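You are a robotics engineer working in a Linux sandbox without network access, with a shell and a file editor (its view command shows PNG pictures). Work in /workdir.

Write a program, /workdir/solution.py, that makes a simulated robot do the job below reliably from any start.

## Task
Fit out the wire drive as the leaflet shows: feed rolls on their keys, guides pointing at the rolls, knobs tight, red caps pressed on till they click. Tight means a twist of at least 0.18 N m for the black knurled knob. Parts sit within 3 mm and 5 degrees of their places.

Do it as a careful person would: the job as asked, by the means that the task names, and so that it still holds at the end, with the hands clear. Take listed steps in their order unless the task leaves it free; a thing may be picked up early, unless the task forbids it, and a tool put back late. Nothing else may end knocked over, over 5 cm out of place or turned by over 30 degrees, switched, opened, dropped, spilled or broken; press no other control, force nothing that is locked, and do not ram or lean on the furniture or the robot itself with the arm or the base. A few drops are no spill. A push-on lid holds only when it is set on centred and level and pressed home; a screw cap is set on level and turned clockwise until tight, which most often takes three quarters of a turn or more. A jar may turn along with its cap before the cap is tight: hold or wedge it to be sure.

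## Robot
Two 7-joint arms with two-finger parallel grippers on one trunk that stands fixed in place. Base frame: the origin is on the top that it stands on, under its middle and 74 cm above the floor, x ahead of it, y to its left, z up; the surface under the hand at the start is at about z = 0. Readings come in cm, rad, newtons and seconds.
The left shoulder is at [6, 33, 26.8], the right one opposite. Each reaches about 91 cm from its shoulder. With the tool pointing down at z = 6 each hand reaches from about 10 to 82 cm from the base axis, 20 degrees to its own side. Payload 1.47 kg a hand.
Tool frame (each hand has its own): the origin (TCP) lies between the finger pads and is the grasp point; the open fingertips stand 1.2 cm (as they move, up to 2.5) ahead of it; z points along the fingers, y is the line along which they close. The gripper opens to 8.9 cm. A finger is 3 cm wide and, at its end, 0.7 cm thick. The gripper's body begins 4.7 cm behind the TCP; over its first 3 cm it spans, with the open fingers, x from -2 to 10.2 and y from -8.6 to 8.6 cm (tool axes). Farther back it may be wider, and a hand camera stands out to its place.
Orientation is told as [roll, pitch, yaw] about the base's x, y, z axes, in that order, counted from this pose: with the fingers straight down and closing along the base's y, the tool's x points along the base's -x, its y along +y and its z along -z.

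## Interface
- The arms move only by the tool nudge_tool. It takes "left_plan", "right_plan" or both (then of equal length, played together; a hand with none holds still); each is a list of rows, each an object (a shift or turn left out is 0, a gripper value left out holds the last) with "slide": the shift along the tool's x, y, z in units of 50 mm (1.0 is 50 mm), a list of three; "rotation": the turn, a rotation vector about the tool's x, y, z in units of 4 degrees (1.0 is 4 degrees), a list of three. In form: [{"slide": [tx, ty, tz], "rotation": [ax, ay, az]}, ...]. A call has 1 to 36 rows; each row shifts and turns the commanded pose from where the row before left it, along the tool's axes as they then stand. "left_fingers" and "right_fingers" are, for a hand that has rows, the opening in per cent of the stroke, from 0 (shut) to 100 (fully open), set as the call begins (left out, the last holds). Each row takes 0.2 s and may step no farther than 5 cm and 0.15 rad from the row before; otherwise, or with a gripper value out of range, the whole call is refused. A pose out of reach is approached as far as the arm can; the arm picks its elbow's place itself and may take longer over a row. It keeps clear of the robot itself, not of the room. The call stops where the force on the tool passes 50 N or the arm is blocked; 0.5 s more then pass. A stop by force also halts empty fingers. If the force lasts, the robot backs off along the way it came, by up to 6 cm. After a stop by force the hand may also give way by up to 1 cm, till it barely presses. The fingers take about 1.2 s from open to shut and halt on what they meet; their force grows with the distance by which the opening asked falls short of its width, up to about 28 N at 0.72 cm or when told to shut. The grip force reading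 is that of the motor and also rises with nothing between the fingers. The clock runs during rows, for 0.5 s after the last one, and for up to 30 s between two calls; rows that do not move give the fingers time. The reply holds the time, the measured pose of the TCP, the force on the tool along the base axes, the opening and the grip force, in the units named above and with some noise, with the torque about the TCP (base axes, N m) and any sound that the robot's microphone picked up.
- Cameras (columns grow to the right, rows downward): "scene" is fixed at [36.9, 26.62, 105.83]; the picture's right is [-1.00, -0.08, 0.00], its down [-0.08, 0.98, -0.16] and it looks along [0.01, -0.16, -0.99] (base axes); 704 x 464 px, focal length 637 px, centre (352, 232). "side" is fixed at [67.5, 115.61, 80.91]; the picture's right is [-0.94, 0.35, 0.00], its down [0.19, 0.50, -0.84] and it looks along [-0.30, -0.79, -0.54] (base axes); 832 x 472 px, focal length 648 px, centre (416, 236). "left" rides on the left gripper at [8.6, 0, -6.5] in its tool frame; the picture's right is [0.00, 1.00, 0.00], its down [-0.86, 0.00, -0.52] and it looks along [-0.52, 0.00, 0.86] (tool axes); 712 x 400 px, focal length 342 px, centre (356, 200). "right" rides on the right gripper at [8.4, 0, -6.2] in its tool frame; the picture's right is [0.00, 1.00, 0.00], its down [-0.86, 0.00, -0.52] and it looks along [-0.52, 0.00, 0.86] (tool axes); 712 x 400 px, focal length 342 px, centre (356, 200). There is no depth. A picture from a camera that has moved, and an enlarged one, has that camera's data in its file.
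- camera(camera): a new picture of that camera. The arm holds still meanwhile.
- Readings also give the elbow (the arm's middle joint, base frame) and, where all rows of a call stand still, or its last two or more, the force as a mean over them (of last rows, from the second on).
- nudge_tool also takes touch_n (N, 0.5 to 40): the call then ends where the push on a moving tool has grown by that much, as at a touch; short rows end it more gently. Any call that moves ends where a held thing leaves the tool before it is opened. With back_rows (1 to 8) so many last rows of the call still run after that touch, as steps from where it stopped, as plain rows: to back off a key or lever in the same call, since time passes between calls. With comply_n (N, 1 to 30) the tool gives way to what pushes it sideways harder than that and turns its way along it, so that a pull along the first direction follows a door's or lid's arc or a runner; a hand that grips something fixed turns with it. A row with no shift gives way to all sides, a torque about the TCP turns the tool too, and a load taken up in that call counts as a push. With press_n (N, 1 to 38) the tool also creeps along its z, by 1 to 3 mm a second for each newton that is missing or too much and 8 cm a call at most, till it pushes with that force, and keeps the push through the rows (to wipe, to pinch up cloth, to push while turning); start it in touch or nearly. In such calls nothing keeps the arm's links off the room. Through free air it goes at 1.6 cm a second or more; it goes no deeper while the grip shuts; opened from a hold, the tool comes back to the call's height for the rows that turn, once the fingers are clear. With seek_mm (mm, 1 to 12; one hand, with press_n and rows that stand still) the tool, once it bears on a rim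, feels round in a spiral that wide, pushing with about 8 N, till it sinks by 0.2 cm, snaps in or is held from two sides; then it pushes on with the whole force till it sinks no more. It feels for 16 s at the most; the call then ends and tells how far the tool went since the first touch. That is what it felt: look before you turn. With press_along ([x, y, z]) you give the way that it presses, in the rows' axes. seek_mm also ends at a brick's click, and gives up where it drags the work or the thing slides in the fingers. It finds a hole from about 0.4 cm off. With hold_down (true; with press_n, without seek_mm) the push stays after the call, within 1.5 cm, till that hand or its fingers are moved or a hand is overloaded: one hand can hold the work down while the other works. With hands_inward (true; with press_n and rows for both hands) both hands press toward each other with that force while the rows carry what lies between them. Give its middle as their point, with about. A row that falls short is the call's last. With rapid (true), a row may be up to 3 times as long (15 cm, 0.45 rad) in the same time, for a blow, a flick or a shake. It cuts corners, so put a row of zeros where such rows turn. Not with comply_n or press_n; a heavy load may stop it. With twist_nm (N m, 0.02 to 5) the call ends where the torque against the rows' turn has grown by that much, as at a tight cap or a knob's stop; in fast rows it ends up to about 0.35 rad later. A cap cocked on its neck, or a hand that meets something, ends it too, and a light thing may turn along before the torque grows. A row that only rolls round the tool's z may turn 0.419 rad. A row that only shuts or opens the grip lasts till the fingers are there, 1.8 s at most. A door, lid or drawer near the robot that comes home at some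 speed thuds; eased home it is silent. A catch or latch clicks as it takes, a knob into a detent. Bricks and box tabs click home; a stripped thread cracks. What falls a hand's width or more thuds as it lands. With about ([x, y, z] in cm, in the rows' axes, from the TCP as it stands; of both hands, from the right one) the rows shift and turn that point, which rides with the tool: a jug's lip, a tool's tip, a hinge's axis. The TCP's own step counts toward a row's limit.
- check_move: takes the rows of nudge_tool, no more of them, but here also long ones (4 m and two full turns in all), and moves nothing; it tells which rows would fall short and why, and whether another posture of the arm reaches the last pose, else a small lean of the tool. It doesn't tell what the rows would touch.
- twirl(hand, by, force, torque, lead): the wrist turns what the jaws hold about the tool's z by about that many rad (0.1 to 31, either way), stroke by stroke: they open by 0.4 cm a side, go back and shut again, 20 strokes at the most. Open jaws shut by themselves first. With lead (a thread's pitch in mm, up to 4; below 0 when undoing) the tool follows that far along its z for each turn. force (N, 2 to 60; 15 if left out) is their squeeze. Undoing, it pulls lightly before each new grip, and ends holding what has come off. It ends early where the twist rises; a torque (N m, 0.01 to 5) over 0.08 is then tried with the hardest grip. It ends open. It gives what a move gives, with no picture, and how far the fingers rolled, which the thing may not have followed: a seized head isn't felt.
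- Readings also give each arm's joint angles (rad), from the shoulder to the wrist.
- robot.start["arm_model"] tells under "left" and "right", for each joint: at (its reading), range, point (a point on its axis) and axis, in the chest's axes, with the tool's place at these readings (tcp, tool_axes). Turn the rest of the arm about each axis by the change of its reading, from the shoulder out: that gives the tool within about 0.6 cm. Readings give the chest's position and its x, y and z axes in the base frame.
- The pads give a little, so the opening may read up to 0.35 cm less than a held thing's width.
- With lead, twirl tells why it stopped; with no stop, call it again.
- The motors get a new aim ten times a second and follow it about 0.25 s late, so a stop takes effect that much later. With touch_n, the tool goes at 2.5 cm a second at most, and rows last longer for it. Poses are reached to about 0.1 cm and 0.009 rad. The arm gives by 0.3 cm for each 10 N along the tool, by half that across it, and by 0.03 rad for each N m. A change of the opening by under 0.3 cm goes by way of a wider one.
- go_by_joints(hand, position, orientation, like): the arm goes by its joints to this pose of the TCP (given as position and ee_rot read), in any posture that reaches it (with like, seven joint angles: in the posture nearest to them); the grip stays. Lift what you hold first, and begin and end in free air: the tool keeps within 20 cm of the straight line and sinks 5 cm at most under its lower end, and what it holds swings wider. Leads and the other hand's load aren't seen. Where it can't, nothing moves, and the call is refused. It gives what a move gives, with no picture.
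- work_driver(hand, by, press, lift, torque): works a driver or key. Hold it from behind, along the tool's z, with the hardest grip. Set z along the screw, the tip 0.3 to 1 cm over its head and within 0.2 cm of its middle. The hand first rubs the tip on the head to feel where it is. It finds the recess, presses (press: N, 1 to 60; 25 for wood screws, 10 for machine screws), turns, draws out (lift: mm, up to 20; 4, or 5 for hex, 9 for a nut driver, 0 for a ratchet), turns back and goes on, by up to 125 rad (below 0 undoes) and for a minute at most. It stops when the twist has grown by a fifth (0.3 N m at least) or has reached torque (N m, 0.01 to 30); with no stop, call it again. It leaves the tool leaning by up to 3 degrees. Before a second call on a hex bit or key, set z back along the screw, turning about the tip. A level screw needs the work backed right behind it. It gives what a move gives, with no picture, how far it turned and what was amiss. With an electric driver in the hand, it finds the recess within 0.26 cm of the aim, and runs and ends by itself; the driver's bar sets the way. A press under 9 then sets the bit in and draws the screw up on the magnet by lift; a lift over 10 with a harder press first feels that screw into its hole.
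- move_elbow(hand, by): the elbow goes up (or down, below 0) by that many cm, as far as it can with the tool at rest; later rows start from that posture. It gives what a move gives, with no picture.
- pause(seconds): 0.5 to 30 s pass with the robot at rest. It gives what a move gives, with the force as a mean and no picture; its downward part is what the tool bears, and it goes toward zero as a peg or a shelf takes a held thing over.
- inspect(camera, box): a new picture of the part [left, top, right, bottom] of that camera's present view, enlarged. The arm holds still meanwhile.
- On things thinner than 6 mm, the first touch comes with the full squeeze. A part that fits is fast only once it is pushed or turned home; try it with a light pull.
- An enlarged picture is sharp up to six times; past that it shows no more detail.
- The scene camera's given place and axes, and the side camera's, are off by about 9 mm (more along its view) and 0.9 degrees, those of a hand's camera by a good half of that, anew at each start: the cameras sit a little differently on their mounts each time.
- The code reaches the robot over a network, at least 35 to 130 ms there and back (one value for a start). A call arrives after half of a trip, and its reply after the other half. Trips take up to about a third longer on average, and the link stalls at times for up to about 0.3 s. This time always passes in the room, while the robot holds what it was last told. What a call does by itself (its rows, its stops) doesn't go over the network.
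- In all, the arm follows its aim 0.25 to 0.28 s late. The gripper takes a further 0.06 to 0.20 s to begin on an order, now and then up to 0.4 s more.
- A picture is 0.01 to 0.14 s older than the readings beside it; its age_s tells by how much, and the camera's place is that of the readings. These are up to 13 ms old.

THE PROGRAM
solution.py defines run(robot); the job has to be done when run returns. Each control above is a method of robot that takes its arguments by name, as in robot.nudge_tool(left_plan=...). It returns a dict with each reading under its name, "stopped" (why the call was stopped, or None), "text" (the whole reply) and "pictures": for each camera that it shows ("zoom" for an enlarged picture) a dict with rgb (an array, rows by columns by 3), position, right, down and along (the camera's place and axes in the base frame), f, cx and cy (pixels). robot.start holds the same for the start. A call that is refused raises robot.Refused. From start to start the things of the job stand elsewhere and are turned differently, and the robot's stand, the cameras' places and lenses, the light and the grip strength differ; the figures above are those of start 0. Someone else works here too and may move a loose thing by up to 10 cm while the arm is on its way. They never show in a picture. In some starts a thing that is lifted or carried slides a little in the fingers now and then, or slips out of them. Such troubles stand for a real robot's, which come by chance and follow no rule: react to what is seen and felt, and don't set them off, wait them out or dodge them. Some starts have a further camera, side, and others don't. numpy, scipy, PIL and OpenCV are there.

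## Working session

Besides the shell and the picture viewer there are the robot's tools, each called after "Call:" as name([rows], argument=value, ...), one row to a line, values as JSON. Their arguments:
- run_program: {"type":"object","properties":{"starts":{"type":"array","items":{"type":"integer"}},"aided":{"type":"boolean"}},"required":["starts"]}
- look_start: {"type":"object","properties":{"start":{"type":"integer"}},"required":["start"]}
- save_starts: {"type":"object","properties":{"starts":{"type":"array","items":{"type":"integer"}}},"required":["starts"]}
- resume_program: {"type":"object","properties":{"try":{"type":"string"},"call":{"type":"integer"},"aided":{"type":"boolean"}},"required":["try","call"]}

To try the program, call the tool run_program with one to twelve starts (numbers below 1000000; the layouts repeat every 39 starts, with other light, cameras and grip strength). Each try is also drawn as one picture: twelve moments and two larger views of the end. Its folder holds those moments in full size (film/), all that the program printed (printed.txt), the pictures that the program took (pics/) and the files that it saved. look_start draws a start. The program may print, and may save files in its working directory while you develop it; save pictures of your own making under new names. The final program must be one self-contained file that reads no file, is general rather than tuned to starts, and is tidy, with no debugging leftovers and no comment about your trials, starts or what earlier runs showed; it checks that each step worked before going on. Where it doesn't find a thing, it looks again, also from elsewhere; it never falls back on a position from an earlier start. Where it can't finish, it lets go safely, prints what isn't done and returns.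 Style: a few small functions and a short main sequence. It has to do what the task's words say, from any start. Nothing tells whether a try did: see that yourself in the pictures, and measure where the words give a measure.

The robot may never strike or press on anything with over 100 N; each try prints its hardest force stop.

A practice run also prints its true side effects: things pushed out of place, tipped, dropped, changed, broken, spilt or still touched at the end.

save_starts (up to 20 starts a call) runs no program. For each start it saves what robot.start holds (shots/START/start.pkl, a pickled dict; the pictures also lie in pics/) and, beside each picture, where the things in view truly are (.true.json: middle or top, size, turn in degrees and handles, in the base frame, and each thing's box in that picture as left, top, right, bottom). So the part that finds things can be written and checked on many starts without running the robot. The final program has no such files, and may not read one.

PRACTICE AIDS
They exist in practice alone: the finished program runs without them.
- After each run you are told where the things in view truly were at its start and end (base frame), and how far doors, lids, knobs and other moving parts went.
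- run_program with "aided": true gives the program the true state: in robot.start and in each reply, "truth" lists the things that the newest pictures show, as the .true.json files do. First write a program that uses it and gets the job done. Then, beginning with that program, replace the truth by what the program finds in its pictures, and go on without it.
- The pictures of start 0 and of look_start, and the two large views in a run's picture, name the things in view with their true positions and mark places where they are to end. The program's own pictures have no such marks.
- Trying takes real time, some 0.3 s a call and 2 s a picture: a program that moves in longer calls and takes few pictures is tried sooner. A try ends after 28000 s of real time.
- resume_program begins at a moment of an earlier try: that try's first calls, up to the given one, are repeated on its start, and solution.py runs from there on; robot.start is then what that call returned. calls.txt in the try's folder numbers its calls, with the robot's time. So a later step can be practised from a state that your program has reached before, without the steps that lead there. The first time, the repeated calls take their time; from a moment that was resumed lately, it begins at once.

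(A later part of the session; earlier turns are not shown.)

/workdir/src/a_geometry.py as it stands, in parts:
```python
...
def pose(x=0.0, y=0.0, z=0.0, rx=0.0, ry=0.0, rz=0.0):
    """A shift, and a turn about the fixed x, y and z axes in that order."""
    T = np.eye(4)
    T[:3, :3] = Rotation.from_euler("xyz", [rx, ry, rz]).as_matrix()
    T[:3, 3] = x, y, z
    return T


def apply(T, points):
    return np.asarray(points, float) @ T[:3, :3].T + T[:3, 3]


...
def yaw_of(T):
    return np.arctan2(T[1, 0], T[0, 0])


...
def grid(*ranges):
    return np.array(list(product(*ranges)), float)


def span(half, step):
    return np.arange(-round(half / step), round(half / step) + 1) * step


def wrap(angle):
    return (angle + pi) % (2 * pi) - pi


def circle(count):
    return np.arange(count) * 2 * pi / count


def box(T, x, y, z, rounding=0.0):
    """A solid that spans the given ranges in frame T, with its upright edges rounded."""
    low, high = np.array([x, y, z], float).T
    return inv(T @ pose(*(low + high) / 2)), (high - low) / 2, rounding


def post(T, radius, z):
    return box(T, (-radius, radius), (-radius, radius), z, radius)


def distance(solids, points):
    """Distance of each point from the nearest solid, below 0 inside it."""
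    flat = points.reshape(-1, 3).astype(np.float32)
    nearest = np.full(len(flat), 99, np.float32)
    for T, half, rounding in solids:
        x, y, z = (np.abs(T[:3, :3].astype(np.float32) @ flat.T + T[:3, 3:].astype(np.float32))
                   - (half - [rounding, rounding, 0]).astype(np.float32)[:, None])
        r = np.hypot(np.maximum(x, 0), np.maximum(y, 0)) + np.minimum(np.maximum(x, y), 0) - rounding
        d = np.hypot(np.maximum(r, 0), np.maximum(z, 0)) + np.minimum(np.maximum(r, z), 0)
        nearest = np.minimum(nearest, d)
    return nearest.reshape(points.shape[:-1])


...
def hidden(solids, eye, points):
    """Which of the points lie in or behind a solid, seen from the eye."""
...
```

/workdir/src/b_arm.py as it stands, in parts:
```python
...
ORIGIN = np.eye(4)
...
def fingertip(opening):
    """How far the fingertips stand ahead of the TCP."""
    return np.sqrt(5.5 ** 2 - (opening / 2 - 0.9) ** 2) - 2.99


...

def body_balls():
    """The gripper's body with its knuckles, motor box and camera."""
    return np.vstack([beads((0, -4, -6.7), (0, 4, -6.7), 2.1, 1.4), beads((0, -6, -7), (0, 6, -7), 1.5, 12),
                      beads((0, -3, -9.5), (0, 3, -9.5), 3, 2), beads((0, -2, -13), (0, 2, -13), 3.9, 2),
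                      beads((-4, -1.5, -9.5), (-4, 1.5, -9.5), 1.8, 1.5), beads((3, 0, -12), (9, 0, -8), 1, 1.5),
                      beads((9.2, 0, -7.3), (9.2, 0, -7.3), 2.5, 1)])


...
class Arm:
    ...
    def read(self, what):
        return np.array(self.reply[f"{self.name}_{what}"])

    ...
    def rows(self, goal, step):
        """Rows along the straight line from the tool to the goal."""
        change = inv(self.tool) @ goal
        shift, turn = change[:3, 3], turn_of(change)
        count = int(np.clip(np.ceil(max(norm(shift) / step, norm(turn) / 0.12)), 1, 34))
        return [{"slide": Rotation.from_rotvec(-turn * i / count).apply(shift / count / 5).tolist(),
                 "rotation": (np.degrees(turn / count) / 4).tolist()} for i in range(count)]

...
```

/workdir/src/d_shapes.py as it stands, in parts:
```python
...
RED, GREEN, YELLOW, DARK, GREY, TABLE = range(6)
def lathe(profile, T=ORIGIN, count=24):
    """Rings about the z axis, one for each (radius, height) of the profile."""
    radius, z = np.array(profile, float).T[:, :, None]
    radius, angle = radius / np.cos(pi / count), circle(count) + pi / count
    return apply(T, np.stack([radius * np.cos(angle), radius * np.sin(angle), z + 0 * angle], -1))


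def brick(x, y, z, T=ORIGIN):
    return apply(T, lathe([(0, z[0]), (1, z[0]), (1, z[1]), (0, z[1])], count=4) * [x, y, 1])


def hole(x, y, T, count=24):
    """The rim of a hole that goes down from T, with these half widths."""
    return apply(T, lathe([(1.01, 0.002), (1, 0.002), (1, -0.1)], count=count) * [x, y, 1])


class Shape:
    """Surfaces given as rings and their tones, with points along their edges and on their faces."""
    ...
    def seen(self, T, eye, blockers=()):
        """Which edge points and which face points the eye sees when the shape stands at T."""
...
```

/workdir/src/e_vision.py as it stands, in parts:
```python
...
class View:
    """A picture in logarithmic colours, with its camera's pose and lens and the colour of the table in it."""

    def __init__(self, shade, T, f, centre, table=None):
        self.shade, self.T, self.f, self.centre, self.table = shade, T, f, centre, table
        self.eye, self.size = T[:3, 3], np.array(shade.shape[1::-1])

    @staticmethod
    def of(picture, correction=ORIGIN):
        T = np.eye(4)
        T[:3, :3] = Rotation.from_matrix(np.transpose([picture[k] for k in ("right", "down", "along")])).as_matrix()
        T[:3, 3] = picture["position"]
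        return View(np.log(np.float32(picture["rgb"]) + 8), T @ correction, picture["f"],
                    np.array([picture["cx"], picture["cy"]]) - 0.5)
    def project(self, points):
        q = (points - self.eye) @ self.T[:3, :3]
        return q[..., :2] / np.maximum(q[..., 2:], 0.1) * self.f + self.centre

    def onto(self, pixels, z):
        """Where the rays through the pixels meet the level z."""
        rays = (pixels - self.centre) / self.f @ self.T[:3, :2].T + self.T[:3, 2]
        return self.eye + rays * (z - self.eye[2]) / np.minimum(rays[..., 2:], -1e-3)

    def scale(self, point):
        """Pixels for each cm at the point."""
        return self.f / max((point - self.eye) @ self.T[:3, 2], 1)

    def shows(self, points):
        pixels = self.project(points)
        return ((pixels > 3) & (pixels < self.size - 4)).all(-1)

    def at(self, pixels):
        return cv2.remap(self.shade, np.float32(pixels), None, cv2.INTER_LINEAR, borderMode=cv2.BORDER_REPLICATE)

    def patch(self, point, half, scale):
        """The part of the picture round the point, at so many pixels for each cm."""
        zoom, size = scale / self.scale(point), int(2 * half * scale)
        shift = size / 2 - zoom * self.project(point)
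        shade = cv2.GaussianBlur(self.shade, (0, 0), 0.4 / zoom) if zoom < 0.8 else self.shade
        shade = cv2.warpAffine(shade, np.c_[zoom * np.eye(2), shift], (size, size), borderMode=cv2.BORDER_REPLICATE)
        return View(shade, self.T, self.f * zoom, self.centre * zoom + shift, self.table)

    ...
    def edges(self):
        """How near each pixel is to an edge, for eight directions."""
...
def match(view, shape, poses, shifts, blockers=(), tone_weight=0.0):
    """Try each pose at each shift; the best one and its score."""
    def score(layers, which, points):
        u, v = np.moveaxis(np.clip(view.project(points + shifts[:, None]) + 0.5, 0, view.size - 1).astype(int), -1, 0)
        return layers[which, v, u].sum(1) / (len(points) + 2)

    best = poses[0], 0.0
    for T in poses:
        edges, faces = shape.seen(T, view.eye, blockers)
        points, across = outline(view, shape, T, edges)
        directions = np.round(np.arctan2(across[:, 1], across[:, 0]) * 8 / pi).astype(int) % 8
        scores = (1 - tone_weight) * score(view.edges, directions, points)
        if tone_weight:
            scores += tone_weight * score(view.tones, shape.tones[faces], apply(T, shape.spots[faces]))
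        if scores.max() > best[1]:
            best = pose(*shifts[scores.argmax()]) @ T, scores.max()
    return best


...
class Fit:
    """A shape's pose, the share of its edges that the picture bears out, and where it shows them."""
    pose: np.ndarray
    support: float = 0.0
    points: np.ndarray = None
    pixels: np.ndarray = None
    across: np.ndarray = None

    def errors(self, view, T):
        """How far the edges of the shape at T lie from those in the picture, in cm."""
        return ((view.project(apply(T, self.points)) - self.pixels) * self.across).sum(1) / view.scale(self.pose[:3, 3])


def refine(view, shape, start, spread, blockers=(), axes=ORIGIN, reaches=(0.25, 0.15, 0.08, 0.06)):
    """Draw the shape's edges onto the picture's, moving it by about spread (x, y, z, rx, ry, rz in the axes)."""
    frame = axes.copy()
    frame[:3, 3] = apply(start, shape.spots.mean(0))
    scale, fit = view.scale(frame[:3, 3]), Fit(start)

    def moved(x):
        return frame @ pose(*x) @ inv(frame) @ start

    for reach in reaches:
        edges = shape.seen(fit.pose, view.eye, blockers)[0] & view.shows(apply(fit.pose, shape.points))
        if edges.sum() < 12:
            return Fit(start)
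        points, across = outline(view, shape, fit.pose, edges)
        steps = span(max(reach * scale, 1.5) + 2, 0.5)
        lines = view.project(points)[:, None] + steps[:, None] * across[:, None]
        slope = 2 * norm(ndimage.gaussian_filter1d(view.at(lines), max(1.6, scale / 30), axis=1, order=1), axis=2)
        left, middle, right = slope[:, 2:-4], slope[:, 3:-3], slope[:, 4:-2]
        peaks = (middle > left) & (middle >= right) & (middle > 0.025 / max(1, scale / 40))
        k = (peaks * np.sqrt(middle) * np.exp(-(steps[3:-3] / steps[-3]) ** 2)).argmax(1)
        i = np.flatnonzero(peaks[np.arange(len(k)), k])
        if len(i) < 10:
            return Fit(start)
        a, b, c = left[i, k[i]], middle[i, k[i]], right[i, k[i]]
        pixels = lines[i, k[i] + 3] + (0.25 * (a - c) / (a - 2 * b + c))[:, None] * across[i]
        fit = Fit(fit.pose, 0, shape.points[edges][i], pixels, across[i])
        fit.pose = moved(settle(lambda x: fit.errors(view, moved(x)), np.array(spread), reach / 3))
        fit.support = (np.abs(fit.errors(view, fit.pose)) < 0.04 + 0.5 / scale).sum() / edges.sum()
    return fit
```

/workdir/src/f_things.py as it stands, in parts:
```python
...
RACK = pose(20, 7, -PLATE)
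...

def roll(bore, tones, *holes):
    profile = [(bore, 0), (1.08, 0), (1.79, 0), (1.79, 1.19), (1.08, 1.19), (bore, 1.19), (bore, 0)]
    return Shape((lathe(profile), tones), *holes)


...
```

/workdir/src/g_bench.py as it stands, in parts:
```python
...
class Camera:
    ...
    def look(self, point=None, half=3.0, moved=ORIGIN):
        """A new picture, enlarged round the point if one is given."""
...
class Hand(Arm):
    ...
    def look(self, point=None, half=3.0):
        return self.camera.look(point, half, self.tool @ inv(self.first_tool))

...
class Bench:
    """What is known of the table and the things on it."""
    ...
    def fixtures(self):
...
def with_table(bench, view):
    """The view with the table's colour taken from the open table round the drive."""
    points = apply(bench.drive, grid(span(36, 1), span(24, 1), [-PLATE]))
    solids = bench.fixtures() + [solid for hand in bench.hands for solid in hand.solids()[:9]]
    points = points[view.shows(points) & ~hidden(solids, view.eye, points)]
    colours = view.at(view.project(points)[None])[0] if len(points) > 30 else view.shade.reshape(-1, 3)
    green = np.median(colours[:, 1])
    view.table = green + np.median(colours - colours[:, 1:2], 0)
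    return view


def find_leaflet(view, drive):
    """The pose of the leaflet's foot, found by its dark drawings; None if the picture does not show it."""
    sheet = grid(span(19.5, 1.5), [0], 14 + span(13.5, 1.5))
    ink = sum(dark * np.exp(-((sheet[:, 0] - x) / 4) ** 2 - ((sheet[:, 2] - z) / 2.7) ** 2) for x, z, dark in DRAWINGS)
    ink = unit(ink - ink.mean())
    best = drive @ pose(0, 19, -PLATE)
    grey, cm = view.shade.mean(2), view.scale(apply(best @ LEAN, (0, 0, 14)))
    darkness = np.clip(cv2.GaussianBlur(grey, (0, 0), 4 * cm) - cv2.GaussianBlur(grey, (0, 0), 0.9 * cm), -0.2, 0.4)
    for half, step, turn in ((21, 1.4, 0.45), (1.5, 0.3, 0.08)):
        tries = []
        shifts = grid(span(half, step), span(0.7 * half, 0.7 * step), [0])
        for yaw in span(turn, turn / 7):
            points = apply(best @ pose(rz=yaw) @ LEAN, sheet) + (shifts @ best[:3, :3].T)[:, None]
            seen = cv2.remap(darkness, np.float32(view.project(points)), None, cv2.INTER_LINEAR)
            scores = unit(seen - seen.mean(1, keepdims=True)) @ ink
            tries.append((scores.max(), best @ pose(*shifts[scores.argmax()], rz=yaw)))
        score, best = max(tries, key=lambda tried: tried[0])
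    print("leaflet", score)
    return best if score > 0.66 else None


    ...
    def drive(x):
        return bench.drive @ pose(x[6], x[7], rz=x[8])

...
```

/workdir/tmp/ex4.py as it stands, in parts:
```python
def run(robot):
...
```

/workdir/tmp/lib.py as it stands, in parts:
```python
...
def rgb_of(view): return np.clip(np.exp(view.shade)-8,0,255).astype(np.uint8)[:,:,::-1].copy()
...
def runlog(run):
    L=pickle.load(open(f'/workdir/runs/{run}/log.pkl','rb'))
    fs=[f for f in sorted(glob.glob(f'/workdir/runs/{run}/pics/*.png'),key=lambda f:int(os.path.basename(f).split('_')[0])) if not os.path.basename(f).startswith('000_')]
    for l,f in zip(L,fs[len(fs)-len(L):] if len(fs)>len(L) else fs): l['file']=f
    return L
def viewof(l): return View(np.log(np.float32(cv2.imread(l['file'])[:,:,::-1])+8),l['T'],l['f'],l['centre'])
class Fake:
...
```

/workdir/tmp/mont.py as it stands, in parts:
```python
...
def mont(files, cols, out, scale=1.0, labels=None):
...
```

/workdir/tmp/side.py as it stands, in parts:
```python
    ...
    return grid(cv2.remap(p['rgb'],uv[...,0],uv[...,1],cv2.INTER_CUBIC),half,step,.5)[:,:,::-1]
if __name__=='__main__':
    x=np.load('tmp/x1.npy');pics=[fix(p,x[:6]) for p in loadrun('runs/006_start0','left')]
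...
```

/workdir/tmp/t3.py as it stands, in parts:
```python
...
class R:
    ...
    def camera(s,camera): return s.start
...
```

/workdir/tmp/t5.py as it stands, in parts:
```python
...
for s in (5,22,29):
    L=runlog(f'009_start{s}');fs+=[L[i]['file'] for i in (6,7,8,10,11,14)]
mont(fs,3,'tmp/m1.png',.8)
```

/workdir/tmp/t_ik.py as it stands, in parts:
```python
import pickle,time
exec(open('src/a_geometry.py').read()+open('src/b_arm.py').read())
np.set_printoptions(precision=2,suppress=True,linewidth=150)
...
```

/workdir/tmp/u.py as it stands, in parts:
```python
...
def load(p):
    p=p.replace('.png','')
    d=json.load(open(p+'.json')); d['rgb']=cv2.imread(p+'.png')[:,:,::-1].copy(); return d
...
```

View /workdir/tmp/m1.png

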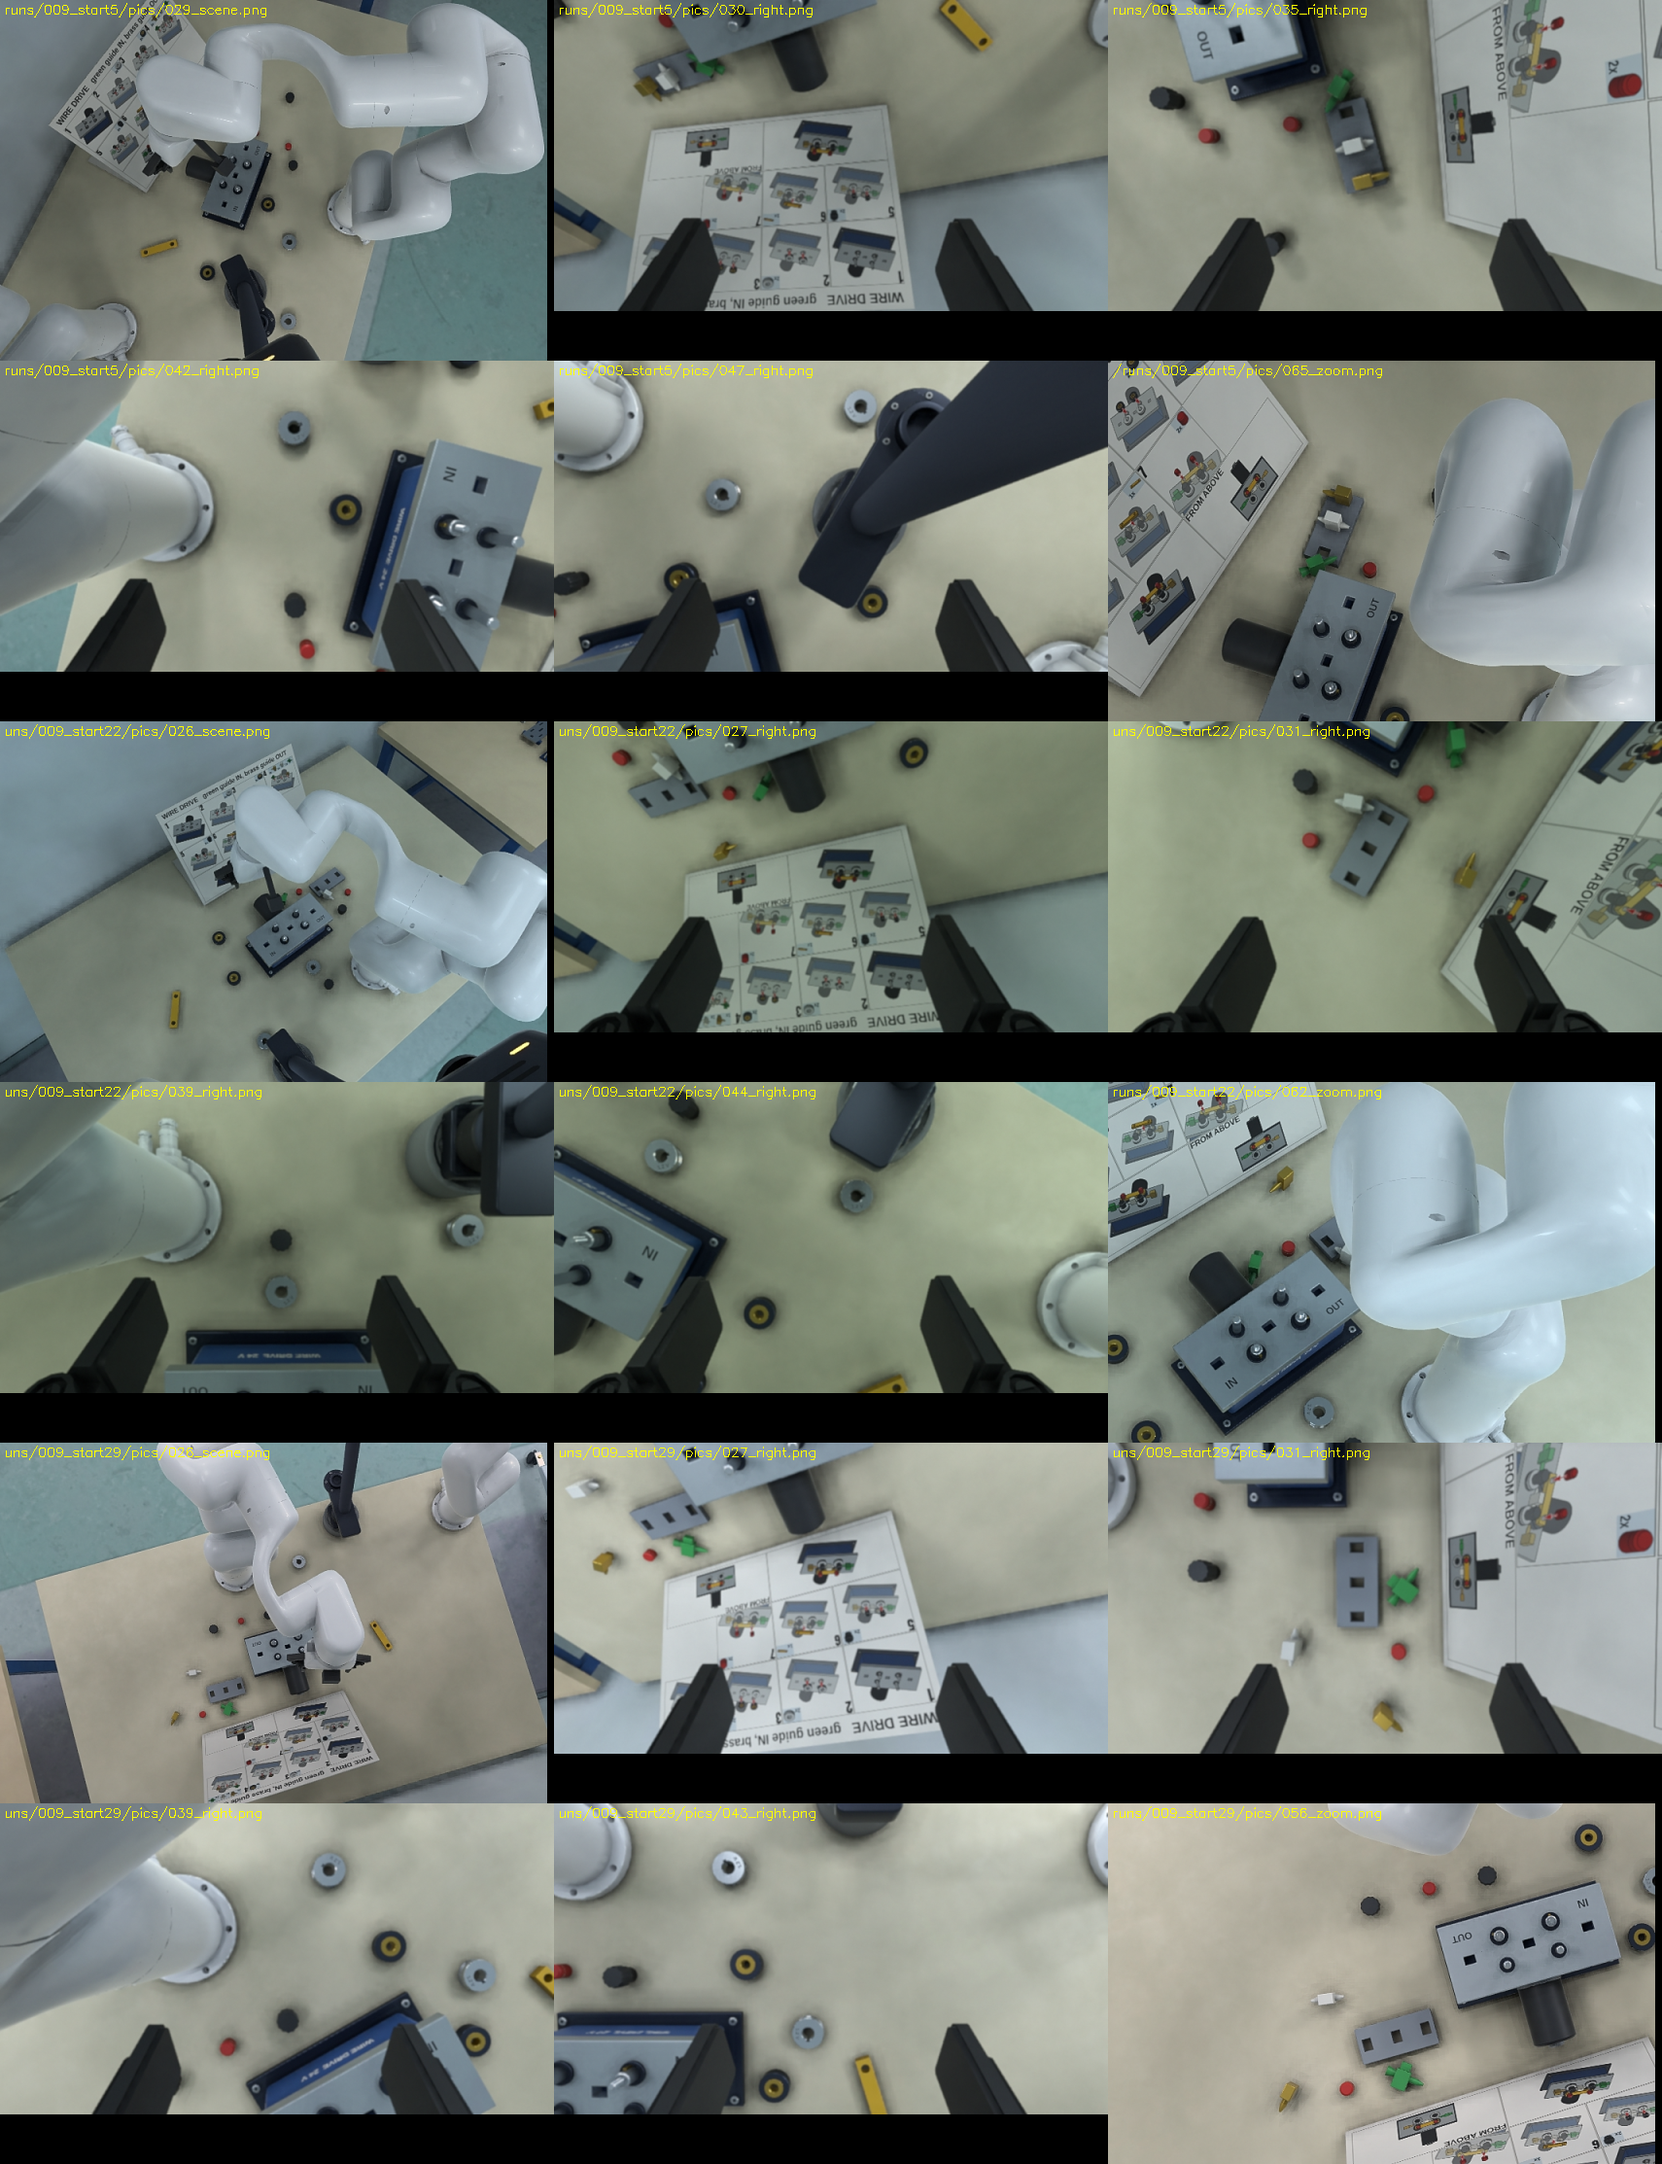

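```bash
cd /workdir && python3 - <<'E'
s=open('src/a_geometry.py').read()
s=s.replace('''def distance(solids, points):''','''def placed(solids, T):
    return [(own @ inv(T), half, rounding) for own, half, rounding in solids]


def distance(solids, points):''')
open('src/a_geometry.py','w').write(s)

s=open('src/b_arm.py').read()
s=s.replace('''def body_balls():''','''def finger_solids(opening):
    """The fingers as they stand in a hand camera's view."""
    return [box(pose(0, 0, fingertip(opening), rz=turn) @ pose(y=opening / 2), x, y, z) for turn in (0, pi)
            for x, y, z in (((-1.6, 1.6), (0.06, 0.8), (-4, 0.1)), ((-1, 1), (0.7, 1.4), (-4, -1.1)),
                            ((-1.6, 1.6), (0.1, 2.4), (-8, -3.2)), ((-1.6, 1.6), (2, 4.5), (-8, -4.4)))]


def body_balls():''')
open('src/b_arm.py','w').write(s)

s=open('src/e_vision.py').read()
s=s.replace('''    """A picture in logarithmic colours, with its camera's pose and lens and the colour of the table in it."""

    def __init__(self, shade, T, f, centre, table=None):
        self.shade, self.T, self.f, self.centre, self.table = shade, T, f, centre, table
''','''    """A picture in logarithmic colours, with its camera's pose and lens, the table's colour and what is in the way."""

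    def __init__(self, shade, T, f, centre, table=None, blockers=()):
        self.shade, self.T, self.f, self.centre, self.table, self.blockers = shade, T, f, centre, table, list(blockers)
''')
s=s.replace("self.centre * zoom + shift, self.table)","self.centre * zoom + shift, self.table, self.blockers)")
s=s.replace('''    def at(self, pixels):''','''    def pixels(self):
        return np.stack(np.meshgrid(*map(np.arange, self.size)), -1)

    def blocked(self, solids, z):
        """For each pixel, whether a solid hides the level z."""
        coarse = hidden(solids + self.blockers, self.eye, self.onto(self.pixels()[1::4, 1::4], z))
        return cv2.resize(np.float32(coarse), self.size.tolist()) > 0.1

    def at(self, pixels):''')
s=s.replace("shape.seen(T, view.eye, blockers)\n        points, across","shape.seen(T, view.eye, [*blockers, *view.blockers])\n        points, across")
s=s.replace("edges = shape.seen(fit.pose, view.eye, blockers)[0] & view.shows(apply(fit.pose, shape.points))","edges = shape.seen(fit.pose, view.eye, [*blockers, *view.blockers])[0] & view.shows(apply(fit.pose, shape.points))")
s=s.replace("Fit(fit.pose, 0, shape.points[edges][i], pixels, across[i])","Fit(fit.pose, 0, edges.sum(), shape.points[edges][i], pixels, across[i])")
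s=s.replace("    support: float = 0.0\n","    support: float = 0.0\n    count: int = 0\n")
open('src/e_vision.py','w').write(s)

s=open('src/f_things.py').read()
a=s.index('def roll(')
s=s[:a]+'''@dataclass(eq=False)
class Kind:
    """A kind of part. Its frame lies in the middle of its foot, and x points to its nose or keyway."""
    name: str
    tone: int
    shape: Shape
    solids: list
    rests: list
    twins: int

    def turns(self, rest, step):
        """The turns on the table that look different when it rests like that."""
        upright = abs(rest[2, 2]) > 0.9
        return [0.0] if upright and self.twins > 2 else circle(round(2 * pi / step))[::1][:round(2 * pi / step) // (self.twins if upright else 1)]


@dataclass(eq=False)
class Part:
    kind: Kind
    pose: np.ndarray
    quality: float = 0.0

    @property
    def middle(self):
        return apply(self.pose, inv(self.kind.solids[0][0])[:3, 3])

    def solids(self):
        return placed(self.kind.solids, self.pose)


def round_kind(name, tone, radius, height, *surfaces):
    rests = [ORIGIN, pose(z=height, rx=pi), pose(0, height / 2, radius, rx=pi / 2)]
    return Kind(name, tone, Shape(*surfaces), [post(ORIGIN, radius, (0, height))], rests, 24)


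def roll(name, tone, bore, tones, *holes):
    profile = [(bore, 0), (1.08, 0), (1.79, 0), (1.79, 1.19), (1.08, 1.19), (bore, 1.19), (bore, 0)]
    return round_kind(name, tone, 1.8, 1.2, (lathe(profile), tones), *holes)


def guide(name, tone, *profiles):
    """A block on its peg, with a nose or funnel ahead and behind."""
    ends = [(profile, pose(z=1.88, ry=side * pi / 2)) for profile, side in zip(profiles, (1, -1))]
    shape = Shape((brick(0.7, 0.5, (0, 1)), tone), (brick(0.99, 0.69, (1.01, 3.59)), tone),
                  *[(lathe(profile, T, 12), tone) for profile, T in ends])
    solids = [box(ORIGIN, (-1, 1), (-0.7, 0.7), (0, 3.6))] + [post(T, max(p)[0], (1, p[-1][1])) for p, T in ends]
    rests = [ORIGIN, pose(0, 1.8, 0.7, rx=pi / 2), pose(0, -1.8, 0.7, rx=-pi / 2), pose(z=3.6, rx=pi)]
    return Kind(name, tone, shape, solids, rests, 2 if profiles == (SHORT_NOSE, SHORT_NOSE) else 1)


NOSE = [(0.4, 1), (0.4, 2.1), (0.16, 3), (0, 3)]
SHORT_NOSE = [(0.4, 1), (0.4, 1.3), (0.16, 2.2), (0, 2.2)]
FUNNEL = [(0.4, 1), (0.68, 2.2), (0, 2.2)]
FEED_ROLL = roll("feed roll", GREY, 0.76, GREY)
PRESSURE_ROLL = roll("pressure roll", DARK, 0.56, [YELLOW, DARK, DARK, DARK, YELLOW, YELLOW])
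INLET = guide("green guide", GREEN, NOSE, FUNNEL)
MIDDLE = guide("white guide", GREY, SHORT_NOSE, SHORT_NOSE)
OUTLET = guide("brass guide", YELLOW, NOSE)
KNOB = round_kind("knob", DARK, 1.3, 2.6,
                  (lathe([(0, 0), (0.98, 0), (0.98, 1.1), (1.25, 1.1), (1.25, 2.4), (1.13, 2.6), (0, 2.6)]), DARK))
CAP = round_kind("cap", RED, 0.9, 1.5, (lathe([(0, 0), (0.9, 0), (0.9, 1.28), (0.7, 1.5), (0, 1.5)]), RED))
BRIDGE = Kind("bridge", YELLOW,
              Shape((brick(4.59, 0.89, (0, 1)), YELLOW), *[(hole(0.54, 0.54, pose(x, 0, 1)), DARK) for x in (-3.4, 3.4)]),
              [box(ORIGIN, (-4.6, 4.6), (-0.9, 0.9), (0, 1))], [ORIGIN, pose(0, 0.5, 0.9, rx=pi / 2)], 2)
KINDS = [FEED_ROLL, PRESSURE_ROLL, INLET, MIDDLE, OUTLET, KNOB, BRIDGE, CAP]


'''
open('src/f_things.py','w').write(s)

s=open('src/g_bench.py').read()
s=s.replace('''        return self.camera.look(point, half, self.tool @ inv(self.first_tool))''','''        view = self.camera.look(point, half, self.tool @ inv(self.first_tool))
        view.blockers = placed(finger_solids(self.opening), self.tool)
        return view''')
s=s.replace('''    darkness = np.clip(''','''    grey[view.blocked([], 0)] = np.median(grey)
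    darkness = np.clip(''')
s=s.replace("solids = bench.fixtures() + [solid for hand in bench.hands for solid in hand.solids()[:9]]","solids = bench.fixtures() + view.blockers + [solid for hand in bench.hands for solid in hand.column]")
open('src/g_bench.py','w').write(s)
E
cat > src/h_find.py <<'E'
# ---------------------------------------------------------------- finding the parts

def patches(view, solids, near, within):
    """Tone and place of each patch on the table that may be a part."""
    ground = view.onto(view.pixels(), 1.0)
    free = ~view.blocked(solids, 0.8) & (norm(ground[..., :2] - near[:2], axis=-1) < within)
    tones, cm = view.tones.copy(), view.scale(view.onto(view.centre, 0))
    for signal, step in ((view.shade[..., 2] - view.shade[..., 0], 0.06), (view.shade[..., 1], 0.18)):
        signal = cv2.GaussianBlur(signal, (0, 0), 0.15 * cm)
        round_it = cv2.GaussianBlur(signal * free, (0, 0), 2.5 * cm) / (cv2.GaussianBlur(np.float32(free), (0, 0), 2.5 * cm) + 1e-6)
        tones[GREY] = np.maximum(tones[GREY] * (step > 0.1), (signal - round_it > step) * (1 - tones[:GREY].max(0)))
    for tone in range(TABLE):
        labels, count = ndimage.label(ndimage.binary_opening((tones[tone] > 0.5) & free, iterations=1 + int(cm / 12)))
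        for label, window in enumerate(ndimage.find_objects(labels), 1):
            points = ground[window][labels[window] == label]
            middle = points.mean(0)
            if 0.6 < len(points) / view.scale(middle) ** 2 < 45:
                yield tone, middle, np.sqrt(np.linalg.eigvalsh(np.cov(points[:, :2].T))[1])


def examine(view, kind, poses, doubt, solids):
    """The part of this kind that best fits the picture, within doubt of one of the poses."""
    middle = Part(kind, poses[0]).middle
    small = view.patch(middle, doubt + (6 if kind is BRIDGE else 4), 9)
    solids = [solid for solid in solids + view.blockers
              if hidden([solid], view.eye, middle + grid(span(4, 1), span(4, 1), [0.6])).any()]
    view = View(view.shade, view.T, view.f, view.centre, view.table, solids)
    small.blockers = solids
    T, score = match(small, kind.shape, poses, grid(span(doubt, 0.15), span(doubt, 0.15), [0]), (), 0.35)
    if score < 0.35:
        return Part(kind, T), Fit(T), score, 0
    fit = refine(view, kind.shape, T, (0.5, 0.5, 0, 0, 0, 0 if abs(T[2, 2]) > 0.9 and kind.twins > 2 else 0.2))
    faces = kind.shape.seen(fit.pose, view.eye, solids)[1]
    u, v = np.clip(small.project(apply(fit.pose, kind.shape.spots[faces])) + 0.5, 0, small.size - 1).astype(int).T
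    tone = small.tones[kind.shape.tones[faces], v, u].sum() / (faces.sum() + 1)
    return Part(kind, fit.pose), fit, score, tone


E
cat > tmp/t6.py <<'E'
from lib import *
NAMES={'silver feed roll':FEED_ROLL,'black pressure roll':PRESSURE_ROLL,'green inlet guide':INLET,'white double guide':MIDDLE,'brass outlet guide':OUTLET,'black knurled knob':KNOB,'yellow bridge':BRIDGE,'red axle cap':CAP}
def truth(s):
    d={}
    for f in glob.glob(f'/workdir/shots/{s%39}/pics/*.true.json'):
        for t in json.load(open(f))['things']: d[tuple(t['centre'])]=t
    return list(d.values())
def setup(s,l):
    b=Bench(Fake(s));b.drive=l['drive'];T=[t for t in truth(s) if t['name']=='leaflet'][0]
    b.leaflet=pose(*T['centre'][:2],rz=np.radians(T['yaw']))@pose(y=-9.65)
    v=viewof(l)
    v.blockers=placed(finger_solids(l['opening']),l['tool']) if l['tool'] is not None else [x for a in l['arms'] for x in a]
    return b,with_table(b,v)
if __name__=='__main__':
  ims=[]
  for s in map(int,sys.argv[1:]):
    L=runlog(f'009_start{s}')
    b,v=setup(s,L[7]);f=find_leaflet(v,b.drive)
    for l in L[8:14]:
        b,v=setup(s,l);t=time.time()
        P=list(patches(v,b.fixtures()+[x for h in b.hands for x in h.column],b.drive[:3,3],50))
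        im=rgb_of(v);im[v.blocked(b.fixtures()+[x for h in b.hands for x in h.column],.8)]//=2
        for tone,m,sd in P: cv2.circle(im,tuple(v.project(m).astype(int).tolist()),int(6+3*tone),[(0,0,255),(0,255,0),(0,255,255),(0,0,0),(255,0,255)][tone],2)
        ims.append(im)
  mont(ims,3,'tmp/m1.png',.8)
E
python3 tmp/t6.py 5 22
```

```text
leaflet 0.7982986833714153
leaflet 0.7747792262220895
```

View /workdir/tmp/m1.png

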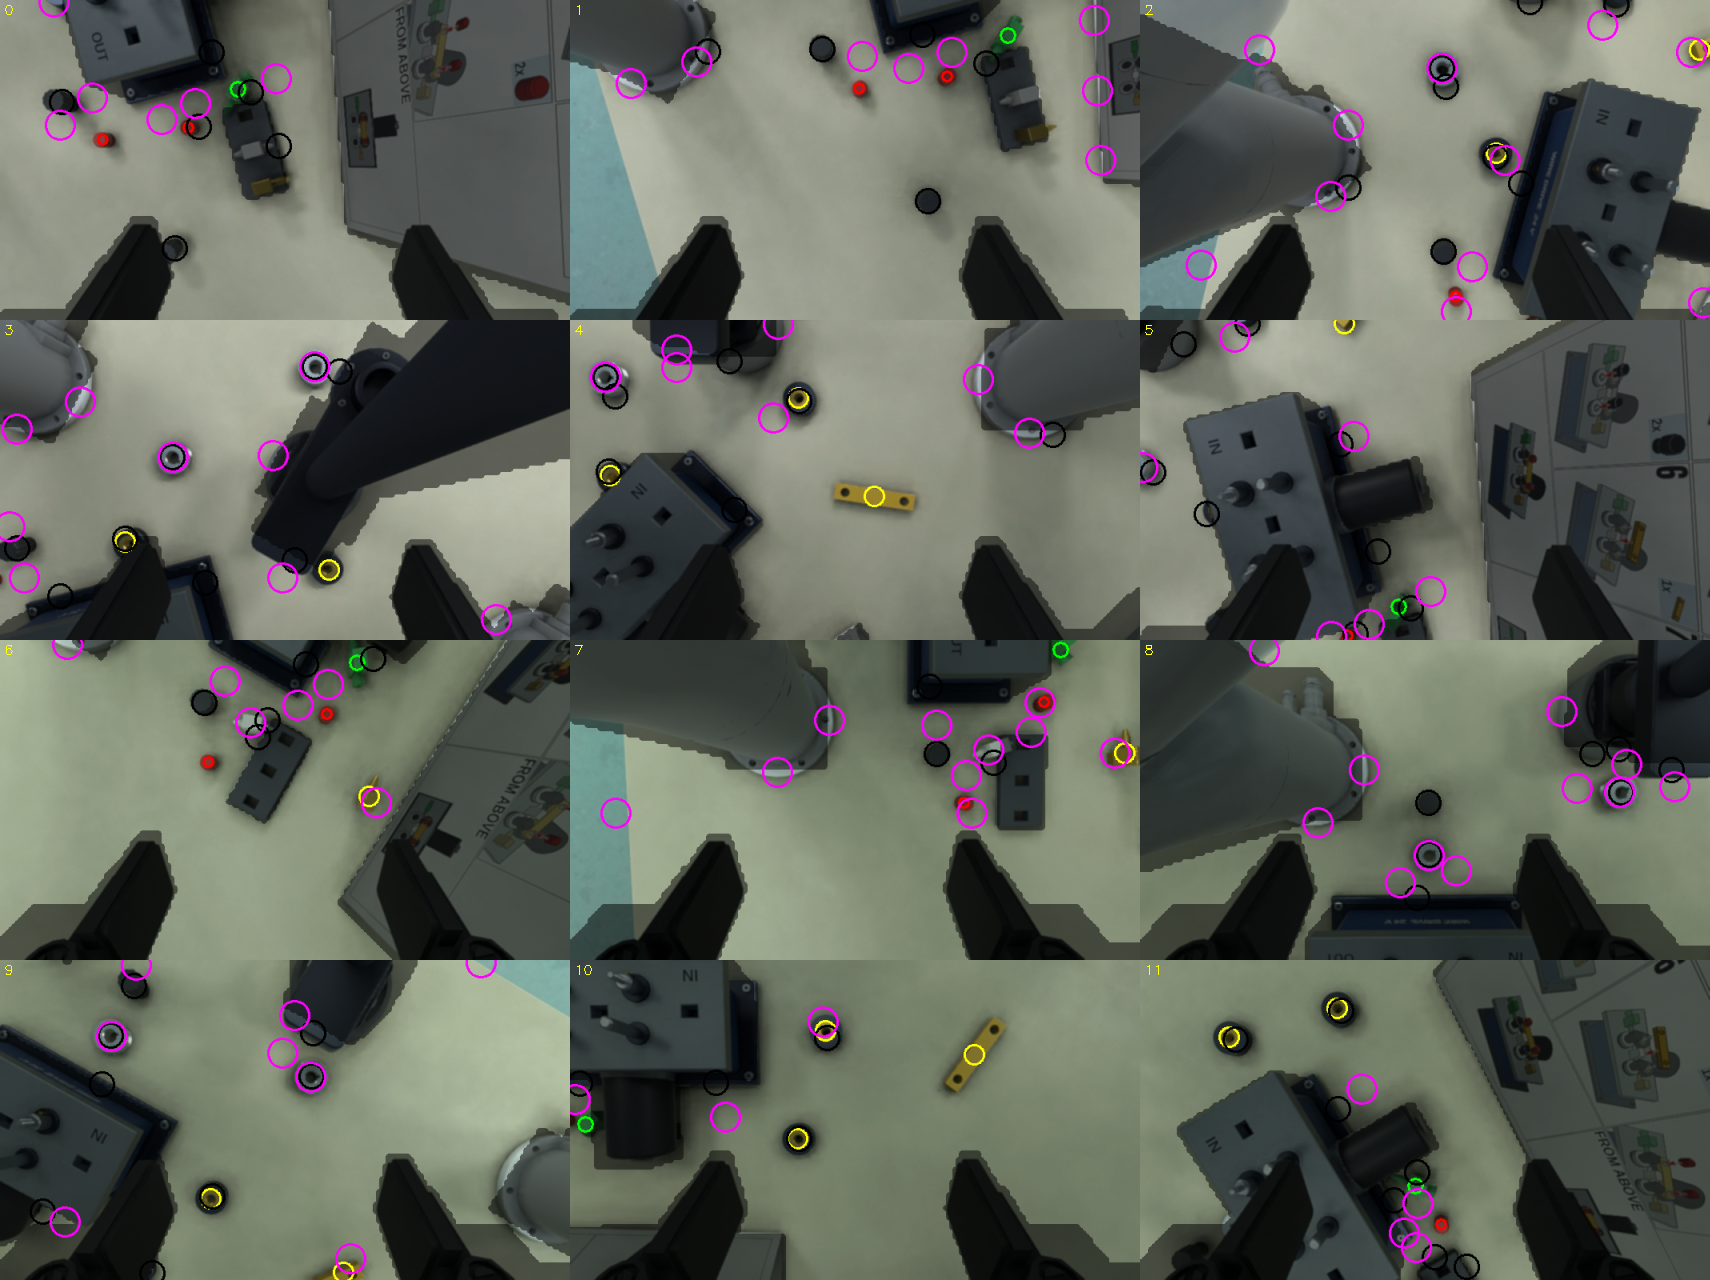

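```bash
cd /workdir && python3 - <<'E'
s=open('src/h_find.py').read()
a=s.index("    for signal, step in");b=s.index("    for tone in range(TABLE)")
s=s[:a]+'''    blue = cv2.GaussianBlur(view.shade[..., 2] - view.shade[..., 0], (0, 0), 0.15 * cm)
    table = free * tones[TABLE] + 1e-3
    blue -= cv2.GaussianBlur(blue * table, (0, 0), 2 * cm) / cv2.GaussianBlur(table, (0, 0), 2 * cm)
    tones[GREY] = (blue > 0.06) * (tones[GREY] + tones[TABLE])
'''+s[b:]
open('src/h_find.py','w').write(s)
E
cat > tmp/t7.py <<'E'
from t6 import *
from multiprocessing import Pool
def work(s):
    L=runlog(f'009_start{s}');TT=[t for t in truth(s) if t['name']!='leaflet'];rows=[];seen=[]
    for l in L[8:]:
        b,v=setup(s,l);t0=time.time()
        S=b.fixtures()+[x for h in b.hands for x in h.column]
        P=list(patches(v,S,b.drive[:3,3],45))
        jobs=[]
        for tone,m,sd in P:
            for k in KINDS:
                if k.tone!=tone: continue
                for ri,rest in enumerate(k.rests):
                    mid=Part(k,rest).middle;c=v.onto(v.project(m),mid[2])
                    jobs.append((k,ri,[pose(*c[:2],rz=a)@pose(*-mid[:2])@rest for a in k.turns(rest,.2)],1.5))
        for x in(-4,0,4):
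            T=b.drive@RACK@pose(x,0,.25)
            if v.shows(T[:3,3]):
                for k in(INLET,MIDDLE,OUTLET): jobs.append((k,9,[T@pose(rz=a) for a in(pi/2,-pi/2)],.3))
        for k,ri,poses,d in jobs:
            p,f,sc,tone=examine(v,k,poses,d,S)
            if f.count==0: continue
            t=min(TT,key=lambda t:norm(p.middle[:2]-t['centre'][:2])+(0 if NAMES[t['name']] is k else 3))
            cen=apply(p.pose,{INLET:(.4,0,1.8),OUTLET:(1,0,1.8)}.get(k,inv(k.solids[0][0])[:3,3]))
            e=norm(cen-t['centre']);ok=NAMES[t['name']] is k and e<1.0 and abs(cen[2]-t['centre'][2])<.15 and (abs(p.pose[2,2])>.9)==(t['tilt']<10)
            rows.append(dict(s=s,k=l['k'],cam=l['cam'],kind=k.name,rest=ri,ok=ok,e=e,d=cen-t['centre'],near=NAMES[t['name']] is k and e<2.5,score=sc,support=f.support,tone=tone,count=f.count,pose=p.pose,cm=v.scale(p.middle),t=tuple(t['centre']),dyaw=np.degrees(wrap(yaw_of(p.pose)-np.radians(t['yaw'])))))
        for t in TT:
            c=np.array(t['centre'],float);pts=c+grid((-1.5,1.5),(-1.5,1.5),[0.7])
            if v.shows(pts).all() and not hidden(S+v.blockers,v.eye,pts).any(): seen.append((s,l['k'],t['name'],tuple(t['centre'])))
        print(s,l['k'],len(P),len(jobs),round(time.time()-t0),end=' | ',flush=True)
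    return rows,seen
if __name__=='__main__':
    with Pool(2) as p: out=p.map(work,[0,5,9,13,14,15,22,29,30,33],1)
    pickle.dump(out,open('tmp/stats.pkl','wb'))
E
export OMP_NUM_THREADS=1 OPENBLAS_NUM_THREADS=1; time python3 tmp/t7.py | cut -c1-600
```

```text
Still running in the background as job /tmp/bash_jobs.1000/7ce1ee519fb2 (pid 2633).
```

```bash
cd /workdir; top -bn1 | head -12; nproc; export OMP_NUM_THREADS=1 OPENBLAS_NUM_THREADS=1; cat > tmp/t8.py <<'E'
from t6 import *
import cProfile,pstats
L=runlog('009_start5');b,v=setup(5,L[8]);S=b.fixtures()
def f():
    P=list(patches(v,S,b.drive[:3,3],45));m=P[0][1];k=MIDDLE
    examine(v,k,[pose(*m[:2],rz=a)@k.rests[1] for a in k.turns(k.rests[1],.2)],1.5,S)
cProfile.run('f()','/tmp/p');pstats.Stats('/tmp/p').sort_stats('tottime').print_stats(8)
E
python3 tmp/t8.py | tail -16 | cut -c1-140
```

```text
top - 20:05:32 up  1:25,  0 users,  load average: 1.77, 2.00, 1.85
Tasks: 76 total, 1 running, 75 sleep, 0 d-sleep, 0 stopped, 0 zombie
%Cpu(s):  0.0 us,  2.4 sy,  0.0 ni, 97.6 id,  0.0 wa,  0.0 hi,  0.0 si,  0.0 st 
MiB Mem :   3985.0 total,   3517.6 free,    334.8 used,    353.0 buff/cache     
MiB Swap:      0.0 total,      0.0 free,      0.0 used.   3650.2 avail Mem 

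  PID USER      PR  NI    VIRT    RES    SHR S  %CPU  %MEM     TIME+ COMMAND
    1 root      10 -10   67760  13252   9988 S   0.0   0.3   0:29.00 process_a+
    2 root      20   0       0      0      0 S   0.0   0.0   0:00.02 kthreadd
    3 root      20   0       0      0      0 S   0.0   0.0   0:00.00 pool_work+
    4 root       0 -20       0      0      0 I   0.0   0.0   0:00.00 kworker/R+
    5 root       0 -20       0      0      0 I   0.0   0.0   0:00.00 kworker/R+
2
         11001 function calls (10993 primitive calls) in 0.866 seconds

   Ordered by: internal time
   List reduced from 203 to 8 due to restriction <8>

   ncalls  tottime  percall  cumtime  percall filename:lineno(function)
      125    0.191    0.002    0.191    0.002 solution:453(project)
       62    0.128    0.002    0.386    0.006 solution:521(score)
       31    0.080    0.003    0.136    0.004 solution:419(seen)
      495    0.076    0.000    0.076    0.000 {method 'reduce' of 'numpy.ufunc' objects}
       10    0.054    0.005    0.054    0.005 {built-in method scipy.ndimage._nd_image.binary_erosion}
       14    0.050    0.004    0.050    0.004 {GaussianBlur}
        3    0.041    0.014    0.041    0.014 solution:457(onto)
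```

```bash
cd /workdir; cat /tmp/bash_jobs.1000/7ce1ee519fb2/stdout | cut -c1-400; cat > tmp/t9.py <<'E'
from t6 import *
out=pickle.load(open('tmp/stats.pkl','rb'));rows=[r for o in out for r in o[0]];seen=[r for o in out for r in o[1]]
print(len(rows),len(seen))
ims=[]
for k in KINDS:
    im=np.full((330,660,3),255,np.uint8)
    for j,(a,b) in enumerate((('support','tone'),('support','score'))):
        for g in np.arange(0,1.01,.2): cv2.line(im,(int(330*j+10+g*300),15),(int(330*j+10+g*300),315),(200,200,200));cv2.line(im,(330*j+10,int(315-300*g)),(330*j+310,int(315-300*g)),(200,200,200))
        for r in sorted([r for r in rows if r['kind']==k.name and r['count']>20],key=lambda r:r['ok']):
            cv2.circle(im,(int(330*j+10+300*r[a]),int(315-300*r[b])),2,(0,170,0) if r['ok'] else (255,150,0) if r['near'] else (0,0,255) if r['rest'] in(0,9) else (200,150,255),-1)
    ims.append(im)
    g=[r for r in rows if r['kind']==k.name and r['ok'] and r['support']>.75 and r['cam']!='scene' and r['rest'] in (0,1,2)]
    print(k.name,len(g),np.median([r['d'] for r in g],0),np.percentile([r['e'] for r in g],[50,90]),np.percentile([r['count'] for r in g],[10,50,90]))
mont(ims,3,'tmp/m1.png',labels=[k.name for k in KINDS])
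found={(r['s'],r['k'],r['t']) for r in rows if r['ok'] and r['support']>.6}
import collections
print(collections.Counter((n,(s,k,c) in found) for s,k,n,c in seen))
E
python3 tmp/t9.py
```

```text
0 8 9 56 13 | 5 8 10 62 14 | 0 9 13 85 22 | 5 9 13 84 22 | 0 10 14 89 24 | 5 10 17 105 27 | 0 11 8 50 16 | 5 11 16 102 26 | 0 12 10 61 17 | 0 13 13 84 19 | 5 12 14 89 22 | 5 13 12 71 15 | 5 14 9 59 12 | 0 14 21 133 33 | 5 15 17 108 28 | 0 15 18 108 26 | 9 8 10 61 12 | 13 8 14 88 18 | 9 9 12 79 16 | 13 9 10 69 15 | 9 10 19 121 33 | 13 10 17 117 29 | 9 11 10 63 19 | 13 11 13 82 23 | 9 12 14 90 29 | 
5346 349
feed roll 63 [0.053 0.059 0.   ] [0.13  0.231] [ 51.  90. 104.]
pressure roll 87 [ 0.045 -0.003  0.   ] [0.122 0.271] [ 32.8 112.  128. ]
green guide 20 [ 0.007 -0.002  0.   ] [0.102 0.214] [103.7 127.  141.5]
white guide 7 [0.054 0.015 0.   ] [0.062 0.202] [ 83.2 109.  115. ]
brass guide 7 [0.035 0.016 0.   ] [0.09  0.187] [ 92.6 105.  128. ]
knob 30 [ 0.066 -0.03   0.   ] [0.116 0.296] [35.4 82.5 90. ]
bridge 9 [0.109 0.04  0.   ] [0.12  0.291] [138.4 181.  192. ]
cap 71 [ 0.068 -0.008 -0.05 ] [0.144 0.271] [43. 46. 70.]
Counter({('black pressure roll', True): 57, ('silver feed roll', True): 56, ('red axle cap', True): 53, ('black knurled knob', True): 43, ('green inlet guide', True): 32, ('white double guide', True): 25, ('brass outlet guide', True): 19, ('yellow bridge', False): 18, ('yellow bridge', True): 15, ('black knurled knob', False): 12, ('brass outlet guide', False): 7, ('silver feed roll', False): 4, ('red axle cap', False): 3, ('black pressure roll', False): 3, ('green inlet guide', False): 1, ('white double guide', False): 1})
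```

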